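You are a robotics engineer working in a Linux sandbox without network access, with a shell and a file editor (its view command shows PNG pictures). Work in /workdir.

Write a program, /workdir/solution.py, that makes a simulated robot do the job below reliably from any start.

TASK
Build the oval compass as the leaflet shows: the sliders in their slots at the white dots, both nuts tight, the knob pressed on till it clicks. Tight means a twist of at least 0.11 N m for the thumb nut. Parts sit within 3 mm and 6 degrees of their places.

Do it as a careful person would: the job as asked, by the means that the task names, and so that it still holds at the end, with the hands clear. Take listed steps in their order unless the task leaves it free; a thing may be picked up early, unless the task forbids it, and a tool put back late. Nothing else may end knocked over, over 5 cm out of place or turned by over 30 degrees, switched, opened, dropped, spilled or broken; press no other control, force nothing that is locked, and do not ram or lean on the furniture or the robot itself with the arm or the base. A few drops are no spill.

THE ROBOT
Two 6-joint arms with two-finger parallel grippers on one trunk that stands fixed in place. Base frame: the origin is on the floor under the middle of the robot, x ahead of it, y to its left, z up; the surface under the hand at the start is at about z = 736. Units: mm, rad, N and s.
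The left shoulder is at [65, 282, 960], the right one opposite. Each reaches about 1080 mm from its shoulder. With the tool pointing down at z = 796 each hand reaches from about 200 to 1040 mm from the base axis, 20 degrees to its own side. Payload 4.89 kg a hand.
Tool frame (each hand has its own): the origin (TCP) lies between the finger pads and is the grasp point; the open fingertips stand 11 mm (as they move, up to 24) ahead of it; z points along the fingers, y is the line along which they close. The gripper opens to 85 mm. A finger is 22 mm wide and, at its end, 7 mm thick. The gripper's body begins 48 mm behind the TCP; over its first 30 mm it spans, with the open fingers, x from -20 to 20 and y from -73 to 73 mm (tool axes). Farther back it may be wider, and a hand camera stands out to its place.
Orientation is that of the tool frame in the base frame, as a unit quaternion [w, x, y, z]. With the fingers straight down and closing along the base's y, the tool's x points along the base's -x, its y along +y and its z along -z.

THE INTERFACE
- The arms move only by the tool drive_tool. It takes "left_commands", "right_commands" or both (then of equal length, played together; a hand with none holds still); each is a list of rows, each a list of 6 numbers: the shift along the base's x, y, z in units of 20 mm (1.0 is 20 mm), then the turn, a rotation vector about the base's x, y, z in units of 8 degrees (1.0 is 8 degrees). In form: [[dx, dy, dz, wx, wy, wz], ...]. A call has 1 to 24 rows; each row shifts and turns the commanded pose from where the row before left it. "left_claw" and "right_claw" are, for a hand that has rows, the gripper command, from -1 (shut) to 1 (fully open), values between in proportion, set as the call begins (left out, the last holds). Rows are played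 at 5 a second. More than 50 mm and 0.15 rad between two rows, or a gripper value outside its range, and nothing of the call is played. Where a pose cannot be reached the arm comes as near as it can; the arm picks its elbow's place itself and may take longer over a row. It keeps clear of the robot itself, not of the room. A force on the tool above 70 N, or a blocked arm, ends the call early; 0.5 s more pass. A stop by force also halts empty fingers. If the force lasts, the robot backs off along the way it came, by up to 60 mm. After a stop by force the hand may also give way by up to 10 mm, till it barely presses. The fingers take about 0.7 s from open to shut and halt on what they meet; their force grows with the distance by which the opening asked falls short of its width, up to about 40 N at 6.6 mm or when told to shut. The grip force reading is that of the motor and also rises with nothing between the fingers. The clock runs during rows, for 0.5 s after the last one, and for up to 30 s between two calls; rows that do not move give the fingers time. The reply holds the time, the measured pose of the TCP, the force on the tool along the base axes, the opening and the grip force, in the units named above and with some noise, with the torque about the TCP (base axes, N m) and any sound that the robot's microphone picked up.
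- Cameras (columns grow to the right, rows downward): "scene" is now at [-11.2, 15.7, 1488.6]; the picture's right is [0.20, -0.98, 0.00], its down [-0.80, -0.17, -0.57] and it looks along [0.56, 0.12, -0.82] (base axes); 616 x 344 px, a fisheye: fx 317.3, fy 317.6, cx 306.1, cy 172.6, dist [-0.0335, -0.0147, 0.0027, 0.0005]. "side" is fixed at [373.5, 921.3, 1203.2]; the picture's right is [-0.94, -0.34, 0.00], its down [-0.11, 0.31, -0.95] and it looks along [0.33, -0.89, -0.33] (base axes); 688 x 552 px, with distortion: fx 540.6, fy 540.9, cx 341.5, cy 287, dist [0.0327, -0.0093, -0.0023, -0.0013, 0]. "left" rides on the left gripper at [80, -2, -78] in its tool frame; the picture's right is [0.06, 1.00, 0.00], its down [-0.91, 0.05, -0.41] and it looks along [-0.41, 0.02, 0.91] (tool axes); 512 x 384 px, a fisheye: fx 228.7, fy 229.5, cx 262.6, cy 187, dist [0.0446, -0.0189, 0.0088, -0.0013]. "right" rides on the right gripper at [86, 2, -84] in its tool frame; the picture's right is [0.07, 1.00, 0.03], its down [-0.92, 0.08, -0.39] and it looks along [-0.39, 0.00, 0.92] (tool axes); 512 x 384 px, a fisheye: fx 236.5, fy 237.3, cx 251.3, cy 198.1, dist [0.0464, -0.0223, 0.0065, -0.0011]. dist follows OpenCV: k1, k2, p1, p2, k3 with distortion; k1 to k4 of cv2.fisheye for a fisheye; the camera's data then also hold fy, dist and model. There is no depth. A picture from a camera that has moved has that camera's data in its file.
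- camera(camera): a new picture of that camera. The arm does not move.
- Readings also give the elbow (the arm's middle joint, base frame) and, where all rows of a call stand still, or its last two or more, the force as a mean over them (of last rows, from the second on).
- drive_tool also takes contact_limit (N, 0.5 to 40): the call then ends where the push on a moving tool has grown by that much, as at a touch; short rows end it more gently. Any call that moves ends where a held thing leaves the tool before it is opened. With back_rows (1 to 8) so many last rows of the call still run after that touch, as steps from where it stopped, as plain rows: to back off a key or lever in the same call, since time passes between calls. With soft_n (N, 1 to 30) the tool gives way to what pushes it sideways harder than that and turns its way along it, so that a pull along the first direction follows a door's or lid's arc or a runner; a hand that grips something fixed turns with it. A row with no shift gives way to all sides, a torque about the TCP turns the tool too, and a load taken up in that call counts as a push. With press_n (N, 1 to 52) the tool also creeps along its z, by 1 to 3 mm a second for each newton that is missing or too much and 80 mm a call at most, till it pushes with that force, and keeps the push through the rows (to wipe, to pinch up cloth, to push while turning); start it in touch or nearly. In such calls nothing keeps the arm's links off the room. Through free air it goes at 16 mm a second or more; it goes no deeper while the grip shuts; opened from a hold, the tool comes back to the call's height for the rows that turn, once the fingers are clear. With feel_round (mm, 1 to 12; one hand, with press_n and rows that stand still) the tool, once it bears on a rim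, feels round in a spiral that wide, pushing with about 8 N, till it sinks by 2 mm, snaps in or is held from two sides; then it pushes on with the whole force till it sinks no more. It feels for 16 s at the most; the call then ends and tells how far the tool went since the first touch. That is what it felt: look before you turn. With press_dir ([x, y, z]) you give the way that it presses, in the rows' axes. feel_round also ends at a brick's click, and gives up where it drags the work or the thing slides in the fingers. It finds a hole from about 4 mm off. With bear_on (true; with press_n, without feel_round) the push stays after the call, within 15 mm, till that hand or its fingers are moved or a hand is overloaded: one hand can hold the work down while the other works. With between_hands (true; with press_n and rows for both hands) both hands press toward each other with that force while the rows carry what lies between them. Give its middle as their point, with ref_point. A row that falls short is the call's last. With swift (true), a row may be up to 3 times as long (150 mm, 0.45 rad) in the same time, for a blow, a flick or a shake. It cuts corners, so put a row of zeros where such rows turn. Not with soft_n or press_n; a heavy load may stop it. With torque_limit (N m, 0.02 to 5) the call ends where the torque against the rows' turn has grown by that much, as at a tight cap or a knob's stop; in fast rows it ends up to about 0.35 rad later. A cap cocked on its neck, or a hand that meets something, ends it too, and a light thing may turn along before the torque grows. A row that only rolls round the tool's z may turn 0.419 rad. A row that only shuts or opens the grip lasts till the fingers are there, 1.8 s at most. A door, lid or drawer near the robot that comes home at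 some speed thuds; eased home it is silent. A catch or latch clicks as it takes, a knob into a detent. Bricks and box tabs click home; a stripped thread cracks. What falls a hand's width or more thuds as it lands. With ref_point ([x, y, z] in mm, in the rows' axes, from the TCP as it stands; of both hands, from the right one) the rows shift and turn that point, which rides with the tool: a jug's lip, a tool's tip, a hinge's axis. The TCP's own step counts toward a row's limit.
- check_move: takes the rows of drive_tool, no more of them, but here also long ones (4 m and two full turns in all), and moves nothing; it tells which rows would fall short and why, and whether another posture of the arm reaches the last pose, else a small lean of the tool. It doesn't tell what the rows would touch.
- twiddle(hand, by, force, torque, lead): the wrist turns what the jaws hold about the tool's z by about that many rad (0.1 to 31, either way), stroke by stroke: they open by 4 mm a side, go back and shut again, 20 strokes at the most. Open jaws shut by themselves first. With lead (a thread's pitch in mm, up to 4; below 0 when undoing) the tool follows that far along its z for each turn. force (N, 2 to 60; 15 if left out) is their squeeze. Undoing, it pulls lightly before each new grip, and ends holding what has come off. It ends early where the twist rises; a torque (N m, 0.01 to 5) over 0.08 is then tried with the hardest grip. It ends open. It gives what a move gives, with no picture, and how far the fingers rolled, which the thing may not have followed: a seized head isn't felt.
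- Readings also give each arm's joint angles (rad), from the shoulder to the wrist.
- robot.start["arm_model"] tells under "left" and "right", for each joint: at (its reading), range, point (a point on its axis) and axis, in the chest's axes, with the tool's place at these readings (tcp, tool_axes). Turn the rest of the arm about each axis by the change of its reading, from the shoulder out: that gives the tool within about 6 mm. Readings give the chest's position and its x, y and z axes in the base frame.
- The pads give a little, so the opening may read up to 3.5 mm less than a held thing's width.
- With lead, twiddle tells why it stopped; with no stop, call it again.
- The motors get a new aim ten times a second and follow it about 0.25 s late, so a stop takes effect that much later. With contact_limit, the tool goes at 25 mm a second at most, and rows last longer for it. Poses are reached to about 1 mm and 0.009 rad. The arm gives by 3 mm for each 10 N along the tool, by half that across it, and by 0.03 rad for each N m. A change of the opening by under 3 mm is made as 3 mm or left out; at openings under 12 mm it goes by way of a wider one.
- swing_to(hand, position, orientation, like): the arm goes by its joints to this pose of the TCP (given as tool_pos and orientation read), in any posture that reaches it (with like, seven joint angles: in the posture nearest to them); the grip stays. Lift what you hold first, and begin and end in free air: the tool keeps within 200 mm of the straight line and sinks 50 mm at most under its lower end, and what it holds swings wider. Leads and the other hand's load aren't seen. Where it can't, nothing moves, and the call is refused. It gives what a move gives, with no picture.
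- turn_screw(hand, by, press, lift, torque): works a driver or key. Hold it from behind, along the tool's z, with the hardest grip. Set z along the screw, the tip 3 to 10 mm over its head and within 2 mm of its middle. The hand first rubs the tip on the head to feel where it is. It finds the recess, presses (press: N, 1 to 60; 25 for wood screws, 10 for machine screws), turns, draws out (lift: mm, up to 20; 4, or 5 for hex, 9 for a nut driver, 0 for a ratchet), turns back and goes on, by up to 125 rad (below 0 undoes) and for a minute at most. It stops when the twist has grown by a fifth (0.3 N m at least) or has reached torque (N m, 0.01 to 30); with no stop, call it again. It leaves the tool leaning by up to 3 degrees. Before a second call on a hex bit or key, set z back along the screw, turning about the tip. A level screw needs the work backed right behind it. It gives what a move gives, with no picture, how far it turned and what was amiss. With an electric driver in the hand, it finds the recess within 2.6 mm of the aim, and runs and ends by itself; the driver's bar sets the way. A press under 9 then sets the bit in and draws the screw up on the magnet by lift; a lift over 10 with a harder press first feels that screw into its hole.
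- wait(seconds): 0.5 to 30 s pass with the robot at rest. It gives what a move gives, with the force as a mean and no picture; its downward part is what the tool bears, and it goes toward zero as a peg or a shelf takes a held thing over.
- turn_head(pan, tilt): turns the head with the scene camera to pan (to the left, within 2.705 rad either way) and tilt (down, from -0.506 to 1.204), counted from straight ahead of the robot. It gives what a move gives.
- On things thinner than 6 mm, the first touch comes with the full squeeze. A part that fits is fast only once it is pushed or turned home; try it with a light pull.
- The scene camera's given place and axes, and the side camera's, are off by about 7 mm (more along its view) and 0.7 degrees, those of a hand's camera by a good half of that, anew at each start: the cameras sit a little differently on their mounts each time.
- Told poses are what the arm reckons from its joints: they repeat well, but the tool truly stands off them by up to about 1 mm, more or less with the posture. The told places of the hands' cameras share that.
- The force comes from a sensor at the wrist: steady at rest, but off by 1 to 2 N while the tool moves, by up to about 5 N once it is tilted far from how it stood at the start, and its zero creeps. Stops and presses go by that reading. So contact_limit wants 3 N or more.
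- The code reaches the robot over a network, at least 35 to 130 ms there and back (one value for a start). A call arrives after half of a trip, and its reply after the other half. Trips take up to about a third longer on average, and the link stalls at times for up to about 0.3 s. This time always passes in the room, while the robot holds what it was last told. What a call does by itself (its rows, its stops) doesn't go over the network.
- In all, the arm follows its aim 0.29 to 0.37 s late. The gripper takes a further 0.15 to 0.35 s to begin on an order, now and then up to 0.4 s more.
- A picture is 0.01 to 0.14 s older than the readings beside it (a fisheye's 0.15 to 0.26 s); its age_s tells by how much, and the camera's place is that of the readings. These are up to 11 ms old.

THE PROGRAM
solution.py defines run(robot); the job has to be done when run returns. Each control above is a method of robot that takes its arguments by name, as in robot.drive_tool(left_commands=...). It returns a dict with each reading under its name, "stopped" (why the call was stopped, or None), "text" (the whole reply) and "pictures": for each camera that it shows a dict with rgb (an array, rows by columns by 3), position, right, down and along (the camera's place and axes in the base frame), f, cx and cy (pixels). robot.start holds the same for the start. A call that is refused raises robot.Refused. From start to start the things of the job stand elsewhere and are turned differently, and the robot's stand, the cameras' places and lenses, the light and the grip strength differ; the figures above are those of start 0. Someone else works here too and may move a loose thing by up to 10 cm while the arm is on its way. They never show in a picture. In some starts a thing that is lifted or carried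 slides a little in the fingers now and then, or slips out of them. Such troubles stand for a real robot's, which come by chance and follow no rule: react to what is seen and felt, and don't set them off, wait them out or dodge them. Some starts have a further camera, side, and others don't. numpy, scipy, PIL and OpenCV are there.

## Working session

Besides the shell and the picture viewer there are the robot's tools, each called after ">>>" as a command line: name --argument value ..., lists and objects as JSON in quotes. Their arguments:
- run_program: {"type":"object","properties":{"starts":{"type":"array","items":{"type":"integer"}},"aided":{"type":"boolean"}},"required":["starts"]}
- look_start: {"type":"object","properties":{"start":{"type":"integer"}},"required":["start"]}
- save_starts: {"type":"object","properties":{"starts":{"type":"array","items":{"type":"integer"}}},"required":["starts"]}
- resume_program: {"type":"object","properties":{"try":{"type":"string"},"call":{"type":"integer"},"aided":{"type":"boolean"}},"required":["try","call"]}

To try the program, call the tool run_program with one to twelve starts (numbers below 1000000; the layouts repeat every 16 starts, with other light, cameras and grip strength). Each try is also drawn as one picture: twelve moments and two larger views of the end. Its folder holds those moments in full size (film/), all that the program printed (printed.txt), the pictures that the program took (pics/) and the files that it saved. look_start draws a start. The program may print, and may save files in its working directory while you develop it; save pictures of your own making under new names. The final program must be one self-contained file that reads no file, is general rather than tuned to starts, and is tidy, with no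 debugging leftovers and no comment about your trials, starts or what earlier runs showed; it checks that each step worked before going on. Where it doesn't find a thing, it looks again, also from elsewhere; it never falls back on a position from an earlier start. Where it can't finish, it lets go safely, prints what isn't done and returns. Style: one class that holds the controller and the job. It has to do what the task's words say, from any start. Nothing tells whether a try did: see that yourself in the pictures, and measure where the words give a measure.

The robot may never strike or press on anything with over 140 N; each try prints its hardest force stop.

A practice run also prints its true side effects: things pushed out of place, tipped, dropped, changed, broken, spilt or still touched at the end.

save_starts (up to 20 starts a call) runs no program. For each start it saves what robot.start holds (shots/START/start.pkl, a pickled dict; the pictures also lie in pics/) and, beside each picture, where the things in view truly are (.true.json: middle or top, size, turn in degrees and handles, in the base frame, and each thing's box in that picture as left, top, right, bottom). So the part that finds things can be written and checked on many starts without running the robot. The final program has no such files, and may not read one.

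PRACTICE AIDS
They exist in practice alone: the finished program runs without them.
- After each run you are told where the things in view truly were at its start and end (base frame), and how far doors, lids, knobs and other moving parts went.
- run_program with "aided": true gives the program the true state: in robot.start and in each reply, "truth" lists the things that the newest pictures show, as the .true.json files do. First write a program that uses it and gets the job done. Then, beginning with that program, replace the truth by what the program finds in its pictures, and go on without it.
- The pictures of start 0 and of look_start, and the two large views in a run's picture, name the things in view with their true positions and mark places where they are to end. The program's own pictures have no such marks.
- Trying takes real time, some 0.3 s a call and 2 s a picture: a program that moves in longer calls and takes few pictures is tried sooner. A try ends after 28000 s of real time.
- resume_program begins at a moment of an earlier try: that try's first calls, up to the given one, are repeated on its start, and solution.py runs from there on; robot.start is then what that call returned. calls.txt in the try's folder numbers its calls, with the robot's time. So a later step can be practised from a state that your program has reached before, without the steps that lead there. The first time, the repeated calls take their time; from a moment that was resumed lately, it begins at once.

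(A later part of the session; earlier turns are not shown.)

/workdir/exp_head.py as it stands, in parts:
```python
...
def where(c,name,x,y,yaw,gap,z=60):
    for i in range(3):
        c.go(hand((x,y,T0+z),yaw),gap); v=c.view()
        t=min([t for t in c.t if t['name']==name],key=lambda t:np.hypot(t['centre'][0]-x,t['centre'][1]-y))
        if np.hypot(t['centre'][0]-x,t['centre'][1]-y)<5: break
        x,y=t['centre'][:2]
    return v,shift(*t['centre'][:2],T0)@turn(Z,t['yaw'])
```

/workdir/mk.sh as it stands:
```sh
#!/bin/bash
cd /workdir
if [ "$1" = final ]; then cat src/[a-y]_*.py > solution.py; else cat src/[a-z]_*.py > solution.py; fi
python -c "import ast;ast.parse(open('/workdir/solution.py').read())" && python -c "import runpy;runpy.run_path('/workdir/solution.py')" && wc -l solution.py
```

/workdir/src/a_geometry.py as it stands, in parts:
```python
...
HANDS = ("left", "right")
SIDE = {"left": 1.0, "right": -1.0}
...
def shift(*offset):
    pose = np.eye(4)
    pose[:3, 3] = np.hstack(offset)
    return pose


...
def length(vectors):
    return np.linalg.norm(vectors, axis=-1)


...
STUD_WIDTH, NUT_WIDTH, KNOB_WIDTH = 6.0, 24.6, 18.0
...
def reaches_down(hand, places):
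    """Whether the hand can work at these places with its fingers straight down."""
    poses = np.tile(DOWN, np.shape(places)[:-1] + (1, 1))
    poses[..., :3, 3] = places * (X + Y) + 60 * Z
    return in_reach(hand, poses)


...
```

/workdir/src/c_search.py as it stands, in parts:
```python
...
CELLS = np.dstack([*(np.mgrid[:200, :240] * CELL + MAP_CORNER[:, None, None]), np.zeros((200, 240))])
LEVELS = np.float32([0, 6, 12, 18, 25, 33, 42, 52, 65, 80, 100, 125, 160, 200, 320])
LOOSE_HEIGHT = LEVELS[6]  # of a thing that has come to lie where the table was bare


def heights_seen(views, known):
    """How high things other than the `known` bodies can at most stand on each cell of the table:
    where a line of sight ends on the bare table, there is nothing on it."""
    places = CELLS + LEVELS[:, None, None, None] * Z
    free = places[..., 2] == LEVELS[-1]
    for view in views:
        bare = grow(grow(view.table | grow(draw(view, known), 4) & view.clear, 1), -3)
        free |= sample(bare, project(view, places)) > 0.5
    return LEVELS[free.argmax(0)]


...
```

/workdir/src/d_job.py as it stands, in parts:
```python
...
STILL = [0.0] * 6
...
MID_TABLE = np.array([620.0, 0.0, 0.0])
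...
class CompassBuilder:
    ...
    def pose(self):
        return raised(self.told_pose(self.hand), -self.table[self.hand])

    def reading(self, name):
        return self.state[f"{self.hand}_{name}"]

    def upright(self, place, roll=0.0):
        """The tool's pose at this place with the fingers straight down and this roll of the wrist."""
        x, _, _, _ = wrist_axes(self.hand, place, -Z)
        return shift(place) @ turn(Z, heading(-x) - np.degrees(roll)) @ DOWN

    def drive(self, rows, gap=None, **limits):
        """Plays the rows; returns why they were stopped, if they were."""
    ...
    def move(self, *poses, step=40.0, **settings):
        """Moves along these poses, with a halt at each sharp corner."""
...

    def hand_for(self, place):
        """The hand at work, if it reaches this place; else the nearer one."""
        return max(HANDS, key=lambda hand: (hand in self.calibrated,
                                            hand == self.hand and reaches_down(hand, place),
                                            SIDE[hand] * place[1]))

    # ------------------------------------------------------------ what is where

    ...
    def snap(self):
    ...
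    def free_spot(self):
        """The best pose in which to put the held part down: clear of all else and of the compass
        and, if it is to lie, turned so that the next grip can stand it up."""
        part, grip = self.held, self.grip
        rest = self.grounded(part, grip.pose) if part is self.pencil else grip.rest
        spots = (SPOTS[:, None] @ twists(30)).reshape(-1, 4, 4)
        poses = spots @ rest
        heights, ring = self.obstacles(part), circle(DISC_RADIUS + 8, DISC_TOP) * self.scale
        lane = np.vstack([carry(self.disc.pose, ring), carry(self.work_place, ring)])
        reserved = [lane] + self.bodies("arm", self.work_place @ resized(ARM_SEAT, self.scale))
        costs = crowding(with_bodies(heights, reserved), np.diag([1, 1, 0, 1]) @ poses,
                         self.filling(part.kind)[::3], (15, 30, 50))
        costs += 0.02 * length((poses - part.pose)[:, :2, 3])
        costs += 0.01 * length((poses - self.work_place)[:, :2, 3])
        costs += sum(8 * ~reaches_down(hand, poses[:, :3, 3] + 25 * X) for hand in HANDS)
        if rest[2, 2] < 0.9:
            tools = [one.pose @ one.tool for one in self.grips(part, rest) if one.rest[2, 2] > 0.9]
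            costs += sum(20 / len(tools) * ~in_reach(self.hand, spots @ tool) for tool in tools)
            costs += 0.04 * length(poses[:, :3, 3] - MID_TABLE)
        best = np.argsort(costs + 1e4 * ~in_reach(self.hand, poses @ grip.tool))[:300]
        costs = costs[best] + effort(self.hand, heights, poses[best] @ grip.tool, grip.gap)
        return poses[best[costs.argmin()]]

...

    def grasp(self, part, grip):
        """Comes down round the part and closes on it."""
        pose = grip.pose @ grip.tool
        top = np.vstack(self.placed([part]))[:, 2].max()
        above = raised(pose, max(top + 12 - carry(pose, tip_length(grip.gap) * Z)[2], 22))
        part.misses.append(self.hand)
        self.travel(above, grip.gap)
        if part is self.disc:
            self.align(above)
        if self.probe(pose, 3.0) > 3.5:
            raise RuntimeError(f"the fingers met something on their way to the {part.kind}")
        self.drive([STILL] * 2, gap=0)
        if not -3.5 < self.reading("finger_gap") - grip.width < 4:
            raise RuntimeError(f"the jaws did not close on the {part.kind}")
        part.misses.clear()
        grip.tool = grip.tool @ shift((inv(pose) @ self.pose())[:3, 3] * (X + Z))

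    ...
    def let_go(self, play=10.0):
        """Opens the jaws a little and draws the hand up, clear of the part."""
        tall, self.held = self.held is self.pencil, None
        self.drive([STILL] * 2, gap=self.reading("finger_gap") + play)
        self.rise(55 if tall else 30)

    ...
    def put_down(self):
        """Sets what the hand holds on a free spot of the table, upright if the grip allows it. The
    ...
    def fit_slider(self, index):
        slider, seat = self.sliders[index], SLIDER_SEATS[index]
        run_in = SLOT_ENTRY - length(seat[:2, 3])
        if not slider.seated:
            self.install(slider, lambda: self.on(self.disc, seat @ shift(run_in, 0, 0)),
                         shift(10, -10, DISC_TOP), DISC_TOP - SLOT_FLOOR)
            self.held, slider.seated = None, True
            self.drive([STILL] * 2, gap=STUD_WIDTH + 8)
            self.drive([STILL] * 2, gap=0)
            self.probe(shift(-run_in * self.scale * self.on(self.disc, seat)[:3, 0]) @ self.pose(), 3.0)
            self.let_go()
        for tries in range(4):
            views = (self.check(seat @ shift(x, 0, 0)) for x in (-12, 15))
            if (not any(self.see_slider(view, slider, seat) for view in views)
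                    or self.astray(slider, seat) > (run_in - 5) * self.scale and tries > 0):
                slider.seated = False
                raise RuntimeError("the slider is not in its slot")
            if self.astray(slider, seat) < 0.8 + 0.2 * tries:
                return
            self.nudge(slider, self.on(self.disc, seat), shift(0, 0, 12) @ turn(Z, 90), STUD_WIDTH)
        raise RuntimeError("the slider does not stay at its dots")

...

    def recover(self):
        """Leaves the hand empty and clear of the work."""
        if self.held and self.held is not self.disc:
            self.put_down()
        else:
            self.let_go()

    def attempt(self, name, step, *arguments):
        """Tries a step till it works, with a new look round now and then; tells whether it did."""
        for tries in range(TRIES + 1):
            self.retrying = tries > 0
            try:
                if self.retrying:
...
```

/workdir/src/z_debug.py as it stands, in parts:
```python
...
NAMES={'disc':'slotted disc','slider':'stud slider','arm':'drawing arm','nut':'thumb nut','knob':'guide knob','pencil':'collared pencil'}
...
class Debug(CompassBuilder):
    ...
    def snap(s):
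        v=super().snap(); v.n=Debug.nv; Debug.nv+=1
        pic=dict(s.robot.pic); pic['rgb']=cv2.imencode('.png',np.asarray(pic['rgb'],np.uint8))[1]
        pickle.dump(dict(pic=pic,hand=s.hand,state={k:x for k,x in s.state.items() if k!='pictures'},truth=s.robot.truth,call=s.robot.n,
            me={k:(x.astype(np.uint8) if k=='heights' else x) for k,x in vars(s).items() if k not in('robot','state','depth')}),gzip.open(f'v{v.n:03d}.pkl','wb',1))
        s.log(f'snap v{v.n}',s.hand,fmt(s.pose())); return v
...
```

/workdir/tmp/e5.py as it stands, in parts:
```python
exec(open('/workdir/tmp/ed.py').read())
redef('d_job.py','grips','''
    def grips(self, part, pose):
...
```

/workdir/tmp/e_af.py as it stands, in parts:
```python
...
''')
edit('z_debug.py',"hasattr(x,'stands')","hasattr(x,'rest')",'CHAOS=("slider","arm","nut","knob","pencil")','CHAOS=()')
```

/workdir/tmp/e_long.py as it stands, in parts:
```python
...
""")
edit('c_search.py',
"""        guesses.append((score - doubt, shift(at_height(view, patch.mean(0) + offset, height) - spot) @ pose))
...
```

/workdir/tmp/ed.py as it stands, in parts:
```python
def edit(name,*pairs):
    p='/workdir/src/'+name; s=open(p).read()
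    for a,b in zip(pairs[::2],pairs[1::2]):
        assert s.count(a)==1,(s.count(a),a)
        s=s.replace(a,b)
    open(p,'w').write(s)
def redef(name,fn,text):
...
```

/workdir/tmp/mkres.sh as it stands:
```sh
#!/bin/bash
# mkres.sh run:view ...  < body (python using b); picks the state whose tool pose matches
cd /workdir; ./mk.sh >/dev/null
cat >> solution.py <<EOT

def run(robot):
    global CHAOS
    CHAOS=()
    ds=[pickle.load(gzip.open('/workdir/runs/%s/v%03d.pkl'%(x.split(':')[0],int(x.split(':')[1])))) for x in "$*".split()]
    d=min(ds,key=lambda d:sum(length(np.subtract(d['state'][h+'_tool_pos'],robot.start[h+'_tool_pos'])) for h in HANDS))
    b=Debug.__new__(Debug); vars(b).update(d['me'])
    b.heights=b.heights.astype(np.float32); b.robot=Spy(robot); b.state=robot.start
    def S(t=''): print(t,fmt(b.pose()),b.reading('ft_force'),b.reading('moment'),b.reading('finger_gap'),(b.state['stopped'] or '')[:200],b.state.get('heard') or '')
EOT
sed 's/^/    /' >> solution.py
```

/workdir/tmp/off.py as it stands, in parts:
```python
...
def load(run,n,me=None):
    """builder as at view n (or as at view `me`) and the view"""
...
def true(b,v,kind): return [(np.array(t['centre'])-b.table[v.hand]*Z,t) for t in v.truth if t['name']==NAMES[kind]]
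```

```bash
cd /workdir && tmp/mkres.sh 047_start345:44 <<'EOF'
S(); print(b.state['text'][:900])
if b.reading('finger_gap')<16:
    b.drive([STILL]*2,gap=0); S(); print(b.state['text'][:300])
    b.snap(); print([(t['name'][-6:],t['centre'],t['yaw'],t['tilt']) for t in b.robot.truth if t['name'] in (NAMES['slider'],NAMES['disc'])])
    b.drive([STILL]*2,gap=0); S()
else:
    for d in ((0,0,1),(0,0,-1),(1,0,0),(0,-1,0),(-1,0,0)):
        print(d,robot.check_move(right_commands=[list(d)+[0,0,0]]*2)['text'][:420])
EOF
```

```text
(no output)
```

>>> resume_program --try "047_start345" --call 132

```text
start 345: the program ran to its end; ended at 283 s after 5 calls; force stops 0; side effects: none; picture: runs/048_start345/film.png
truly, at the start (base frame, mm): slotted disc middle [499.0, 215.0, 752.0], turned 152.0 degrees; stud slider middle [671.0, 161.0, 758.0], turned -10.0 degrees; stud slider middle [797.0, 106.0, 758.0], turned 165.0 degrees; drawing arm middle [852.0, 235.0, 753.0], turned -70.0 degrees; collared pencil middle [844.0, 54.0, 795.0], turned -71.0 degrees; thumb nut middle [524.0, 69.0, 751.0], turned -105.0 degrees; thumb nut middle [705.0, 3.0, 751.0], turned -104.0 degrees; guide knob middle [640.0, 218.0, 753.0], turned 5.0 degrees; arm rest middle [662.0, 413.0, 753.0], turned -82.0 degrees; stem cap middle [597.0, 577.0, 772.0], turned -88.0 degrees; stem cap middle [553.0, 575.0, 772.0], turned -88.0 degrees; stem cap middle [596.0, 613.0, 772.0], turned -88.0 degrees; stem cap middle [552.0, 611.0, 772.0], turned -88.0 degrees; peg block middle [574.0, 612.0, 757.0], turned -88.0 degrees; lead tube middle [771.0, 600.0, 784.0], turned -134.0 degrees; stem cap middle [595.0, 649.0, 772.0], turned -88.0 degrees
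truly, at the end (base frame, mm): slotted disc middle [518.0, 150.0, 752.0], turned 153.0 degrees; stud slider middle [455.0, 300.0, 758.0], turned 60.0 degrees; stud slider middle [797.0, 106.0, 758.0], turned 165.0 degrees; drawing arm middle [852.0, 235.0, 753.0], turned -70.0 degrees; collared pencil middle [844.0, 54.0, 795.0], turned -71.0 degrees; thumb nut middle [524.0, 65.0, 751.0], turned -100.0 degrees; thumb nut middle [705.0, 3.0, 751.0], turned -104.0 degrees; guide knob middle [640.0, 218.0, 753.0], turned 5.0 degrees; stem cap middle [553.0, 575.0, 772.0], turned -88.0 degrees; stem cap middle [552.0, 611.0, 772.0], turned -88.0 degrees; stem cap middle [551.0, 647.0, 772.0], turned -88.0 degrees; stem cap middle [597.0, 577.0, 772.0], turned -88.0 degrees; stem cap middle [596.0, 613.0, 772.0], turned -88.0 degrees; peg block middle [574.0, 612.0, 757.0], turned -88.0 degrees; stem cap middle [595.0, 649.0, 772.0], turned -88.0 degrees; arm rest middle [662.0, 413.0, 753.0], turned -82.0 degrees
 <[337.9 364.4 370.1] h-128.2 t158.9> [0.1, -0.5, 0.3] [0.03, 0.04, 0.01] 30.1  
time: 282.4
left_tool_pos: [459.1, 539.9, 1025.5]
left_orientation: [-0.002, 0.001, 1.0, -0.001]
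left_ft_force: [0.0, -0.2, -0.8]
left_moment: [0.01, 0.01, 0.01]
left_finger_gap: 30.4
left_finger_force: 0.0
left_joint angles: [-0.618, -0.19, 0.0, 2.044, 1.85, 1.571, -0.62]
left_elbow: [-2.0, 368.1, 1376.9]
right_tool_pos: [337.9, 364.4, 1115.1]
right_orientation: [0.183, -0.416, 0.891, -0.011]
right_ft_force: [0.1, -0.5, 0.3]
right_moment: [0.03, 0.04, 0.01]
right_finger_gap: 30.1
right_finger_force: 0.1
right_joint angles: [1.141, 0.717, 0.0, 0.768, 1.756, 1.824, 0.234]
right_elbow: [170.1, -163.0, 1280.1]
right hand out of reach, approached as far as the arm can: row 15 (row 15: the arm would meet the other arm; short by 11.0 mm and 0.035 rad)
right joints allow a turn about the tool's z of: [2.793, -3.142]
chest position: [-0.2, 0.0, 959.9]
chest axes: [[1.0, 0.0, 0.0001], [0.0, 1.0, 
(0, 0, 1) right hand would fall short: row 1, 2 (row 1: the arm would meet the other arm; short by 20.0 mm and 0.0 rad; no clear posture reaches the last pose from here; it does with the tool turned by [0.157, 0.192, 0.087] rad about the base axes)
(0, 0, -1) every row is in reach
(1, 0, 0) every row is in reach
(0, -1, 0) every row is in reach
(-1, 0, 0) right hand would fall short: row 1, 2 (row 1: the arm would meet the other arm; short by 20.0 mm and 0.0 rad; no clear posture reaches the last pose from here; it does with the tool turned by [0.157, 0.192, 0.087] rad about the base axes)
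```

>>> resume_program --try "047_start345" --call 107 --aided true

```text
start 345: the program ran to its end; ended at 237 s after 3 calls; force stops 0; side effects: oval slider0 is still touched; picture: runs/049_start345/film.png
truly, at the start (base frame, mm): slotted disc middle [499.0, 215.0, 752.0], turned 152.0 degrees; stud slider middle [671.0, 161.0, 758.0], turned -10.0 degrees; stud slider middle [797.0, 106.0, 758.0], turned 165.0 degrees; drawing arm middle [852.0, 235.0, 753.0], turned -70.0 degrees; collared pencil middle [844.0, 54.0, 795.0], turned -71.0 degrees; thumb nut middle [524.0, 69.0, 751.0], turned -105.0 degrees; thumb nut middle [705.0, 3.0, 751.0], turned -104.0 degrees; guide knob middle [640.0, 218.0, 753.0], turned 5.0 degrees; arm rest middle [662.0, 413.0, 753.0], turned -82.0 degrees; stem cap middle [597.0, 577.0, 772.0], turned -88.0 degrees; stem cap middle [553.0, 575.0, 772.0], turned -88.0 degrees; stem cap middle [596.0, 613.0, 772.0], turned -88.0 degrees; stem cap middle [552.0, 611.0, 772.0], turned -88.0 degrees; peg block middle [574.0, 612.0, 757.0], turned -88.0 degrees; lead tube middle [771.0, 600.0, 784.0], turned -134.0 degrees; stem cap middle [595.0, 649.0, 772.0], turned -88.0 degrees
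truly, at the end (base frame, mm): slotted disc middle [530.0, 173.0, 752.0], turned 153.0 degrees; stud slider middle [562.0, 233.0, 772.0], turned 62.0 degrees; stud slider middle [797.0, 106.0, 758.0], turned 165.0 degrees; drawing arm middle [852.0, 235.0, 753.0], turned -70.0 degrees; collared pencil middle [844.0, 54.0, 795.0], turned -71.0 degrees; thumb nut middle [524.0, 69.0, 751.0], turned -105.0 degrees; thumb nut middle [705.0, 3.0, 751.0], turned -104.0 degrees; guide knob middle [640.0, 218.0, 753.0], turned 5.0 degrees; arm rest middle [662.0, 413.0, 753.0], turned -82.0 degrees; stem cap middle [553.0, 575.0, 772.0], turned -88.0 degrees; stem cap middle [552.0, 611.0, 772.0], turned -88.0 degrees; stem cap middle [551.0, 647.0, 772.0], turned -88.0 degrees; stem cap middle [597.0, 577.0, 772.0], turned -88.0 degrees; stem cap middle [596.0, 613.0, 772.0], turned -88.0 degrees; peg block middle [574.0, 612.0, 757.0], turned -88.0 degrees; stem cap middle [595.0, 649.0, 772.0], turned -88.0 degrees
 <[562.1 233.2  40.8] h-118.0 t179.4> [-0.4, 0.0, -0.1] [-0.01, -0.05, 0.01] 15.4  
time: 234.0
left_tool_pos: [459.2, 540.0, 1025.4]
left_orientation: [-0.002, 0.001, 1.0, -0.001]
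left_ft_force: [0.4, -0.1, -0.6]
left_mean force: [0.28, -0.34, -0.62]
left_moment: [0.02, 0.05, 0.01]
left_finger_gap: 30.4
left_finger_force: 0.1
left_joint angles: [-0.62, -0.19, 0.0, 2.044, 1.85, 1.571, -0.62]
left_elbow: [-1.8, 368.1, 1377.0]
right_tool_pos: [562.1, 233.2, 785.8]
right_orientation: [-0.003, -0.515, 0.857, -0.004]
right_ft_force: [-0.4, 0.0, -0.1]
right_mean force: [-0.36, -0.45, 1.13]
right_moment: [-0.01, -0.05, 0.01]
right_finger_gap: 15.4
right_finger_force: 1.7
right_joint angles: [0.754, 1.0, 0.0, 0.993, 1.986, 1.578, -0.326]
right_elbow: [315.9, -169.8, 1190.1]
right joints allow a turn about the tool's z of: [3.316, -2.618]
chest position: [-0.1, 0.0, 959.9]
chest axes: [[1.0, 0.0, 0.0], [0.0, 1.0, 0.0], [0.0, 0.0, 1.0]]
head pan, tilt: [0.232, 0.862]
 <[562.1 233.2  40.8] h-118.0 t179.4> [-0.2, -0.1, -0.2] [0.0, -0.01, 0.01] 14.7  
time: 235.5
left_tool_pos: [459.2, 540.0, 1025.4]
left_orientation: [-0.002, 0.001, 1.0, -0.001]
left_ft_force: [0.1, -0.6, -0.6]
left_mean force: [0.28, -0.31, -0.63]
left_moment: [0.09, 0.02, 0.02]
left_finger_gap: 30.4
left_finger_force: 0.0
left_joint angles: [-0.618, -0.19, 0.0, 2.044, 1.85, 1.
[('d disc', [530.0, 173.0, 752.0], 153.0, 0), ('slider', [562.0, 233.0, 772.0], 62.0, 2), ('slider', [797.0, 106.0, 758.0], 165.0, 0)]
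 <[562.1 233.2  40.8] h-118.0 t179.4> [-0.3, -0.1, 0.0] [0.02, -0.02, 0.01] 14.4
```

```bash
cd /workdir && cat > tmp/a.py <<'EOF'
exec(open('/workdir/tmp/off.py').read())
b,v=load('047_start345',44)
print('   ',CELLS[0,::16,1].astype(int))
for i in range(0,200,12): print(int(CELLS[i,0,0]),b.heights[i,::16].astype(int))
EOF
python tmp/a.py; grep -ho "leaflet[^;]*" -r runs/*/printed.txt | head -3; python - <<'EOF'
import glob,json
for f in sorted(glob.glob('/workdir/shots/*/pics/*scene*.true.json'))[:40]:
    d=json.load(open(f)); d=d if isinstance(d,list) else d.get('things',d)
    print([(t['name'][:7],[int(x) for x in t['centre']],int(t['size'][2])) for t in d if 'centre' in t and t['centre'][2]+t['size'][2]/2>870 and t['centre'][0]<1000 and abs(t['centre'][1])<700],end=' ')
EOF
```

```text
    [-600 -520 -440 -360 -280 -200 -120  -40   40  120  200  280  360  440  520]
250 [64 64 64 64 64 64 64 64 64 64 64 64 64 64 64]
310 [64 64 64 64 64 64 64 64 64 64 64 64 64 64 64]
370 [64 64 64 64 64  0  0  0  0  0  0  0  0  0  0]
430 [64 64 64 64  0  0  0  0  0  0  0  0  0  0  0]
490 [64 64 64 64  0  0  0  0  0  0  0  0  0  0  0]
550 [64 64 64 64  0  0  0  0  0  0  0  0  0  0  0]
610 [64 64 64 64  0  0  0  0  0  0  0  0  0 12  0]
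670 [64 64 64 64 64  0  0  0  0  0  0  0  0 18  0]
730 [64 64 64 64 64  0  0  0  0  0  0  0  0 25  0]
790 [64 64 64 64 64  0  0  0  0  0  0  0  0  0  0]
850 [64 64 64 64 64  0  0  0  0  0  0  0  0  0  0]
910 [64 64 64 64 64  0  0  0  0  0  0  0  0  0  0]
970 [64 64 64 64 64  0  0  0  0 64 64 64 64 64  0]
1030 [64 64 64 64 64  0  0  0  0 64 64 64 64 64  0]
1090 [64 64 64 64 64  0  0  0  0 64 64 64 64 64 64]
1150 [64 64 64 64 64  0  0 64 64 64 64 64 64 64 64]
1210 [64 64 64 64 64 64 64 64 64 64 64 64 64 64 64]
[] [] [] [] [] [] [] [] [] [] [] [] [] [] [] [] [] [] [] [] [] [] [] [] [] [] [] [] [] [] [] [] [] [] [] [] [] [] [] [] 
```

```bash
cd /workdir && cat > tmp/e.py <<'EOF'
exec(open('/workdir/tmp/ed.py').read())
edit('c_search.py','''LOOSE_HEIGHT = LEVELS[6]  # of a thing that has come to lie where the table was bare
''','''LOOSE_HEIGHT = LEVELS[6]  # of a thing that has come to lie where the table was bare
CEILING = np.where(CELLS[..., 0] < 850, LEVELS[-3], LEVELS[-1])  # only the leaflet, behind, is taller
''','return LEVELS[free.argmax(0)]','return np.minimum(LEVELS[free.argmax(0)], CEILING)')
redef('d_job.py','hand_for','''
    def hand_for(self, place):
        """The hand at work, if it reaches this place with ease; else the nearer one."""
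        stays = reaches_down(self.hand, place) and SIDE[self.hand] * place[1] > -240
        return max(HANDS, key=lambda hand: (hand in self.calibrated, hand == self.hand and stays,
                                            SIDE[hand] * place[1]))
''')
edit('d_job.py','''        self.drive([STILL] * 2, gap=0)
        if not -3.5 < self.reading("finger_gap") - grip.width < 4:
            raise RuntimeError(f"the jaws did not close on the {part.kind}")
''','''        self.close_on(part, grip.width)
''','''    def grasp(self, part, grip):''','''    def close_on(self, part, width):
        self.drive([STILL] * 2, gap=0)
        if not -3.5 < self.reading("finger_gap") - width < 4:
            raise RuntimeError(f"the jaws did not close on the {part.kind}")

    def grasp(self, part, grip):''','''            self.drive([STILL] * 2, gap=STUD_WIDTH + 8)
            self.drive([STILL] * 2, gap=0)
''','''            self.drive([STILL] * 2, gap=STUD_WIDTH + 14)
            self.close_on(slider, STUD_WIDTH)
''','''        costs += 0.01 * length((poses - self.work_place)[:, :2, 3])
''','''        costs += 0.01 * length((poses - self.work_place)[:, :2, 3])
        costs += 0.05 * np.maximum(length(poses[:, :3, 3] - MID_TABLE) - 220, 0)
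''')
redef('d_job.py','recover','''
    def recover(self):
        """Leaves the hand empty and clear of the work. From high up, where its own length or the
        other arm may have stopped it, it goes back over the middle of the table."""
        height = self.pose()[2, 3]
        if height > 150:
            self.move(self.upright(MID_TABLE + max(height, 230) * Z))
        if self.held and self.held is not self.disc:
            self.put_down()
        elif height <= 150:
            self.let_go()
''')
edit('z_debug.py','x.astype(np.uint8)','x.astype(np.uint16)')
EOF
python tmp/e.py; ./mk.sh; awk 'length>104' src/[a-d]*.py; tmp/mkres.sh 047_start345:44 <<'EOF'
b.heights=np.where(b.heights==64,CEILING,b.heights); b.sliders[0].pose=shift(455,300,0)
b.recover(); S()
print(b.attempt('s',b.fit_slider,0),b.attempt('s',b.fit_slider,1),b.attempt('a',b.fit_arm),b.attempt('n',b.fit_nut,0))
EOF
```

```text
1961 solution.py
```

>>> resume_program --try "047_start345" --call 132

```text
start 345: the program ran to its end; ended at 615 s after 148 calls; force stops 0; side effects: none; picture: runs/050_start345/film.png
truly, at the start (base frame, mm): slotted disc middle [499.0, 215.0, 752.0], turned 152.0 degrees; stud slider middle [671.0, 161.0, 758.0], turned -10.0 degrees; stud slider middle [797.0, 106.0, 758.0], turned 165.0 degrees; drawing arm middle [852.0, 235.0, 753.0], turned -70.0 degrees; collared pencil middle [844.0, 54.0, 795.0], turned -71.0 degrees; thumb nut middle [524.0, 69.0, 751.0], turned -105.0 degrees; thumb nut middle [705.0, 3.0, 751.0], turned -104.0 degrees; guide knob middle [640.0, 218.0, 753.0], turned 5.0 degrees; arm rest middle [662.0, 413.0, 753.0], turned -82.0 degrees; stem cap middle [597.0, 577.0, 772.0], turned -88.0 degrees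; stem cap middle [553.0, 575.0, 772.0], turned -88.0 degrees; stem cap middle [596.0, 613.0, 772.0], turned -88.0 degrees; stem cap middle [552.0, 611.0, 772.0], turned -88.0 degrees; peg block middle [574.0, 612.0, 757.0], turned -88.0 degrees; lead tube middle [771.0, 600.0, 784.0], turned -134.0 degrees; stem cap middle [595.0, 649.0, 772.0], turned -88.0 degrees
truly, at the end (base frame, mm): slotted disc middle [518.0, 151.0, 752.0], turned 152.0 degrees; stud slider middle [536.0, 184.0, 766.0], turned 59.0 degrees; stud slider middle [492.0, 164.0, 766.0], turned 152.0 degrees; drawing arm middle [473.0, 155.0, 768.0], turned -154.0 degrees; collared pencil middle [844.0, 54.0, 795.0], turned -71.0 degrees; thumb nut middle [536.0, 184.0, 773.0], turned -127.0 degrees; thumb nut middle [705.0, 3.0, 751.0], turned -104.0 degrees; guide knob middle [640.0, 218.0, 753.0], turned 5.0 degrees; pencil holder middle [844.0, 54.0, 762.0], turned -71.0 degrees; arm rest middle [662.0, 413.0, 753.0], turned -82.0 degrees; set case middle [694.0, -426.0, 750.0], turned -84.0 degrees; set case middle [685.0, -339.0, 750.0], turned -84.0 degrees
 <[620.6  -0.7 370.2] h-154.1 t179.8> [-0.3, -0.1, 0.1] [0.02, -0.04, -0.02] 30.1  
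True True True True
```

```bash
cd /workdir && ./mk.sh
```

```text
1961 solution.py
```

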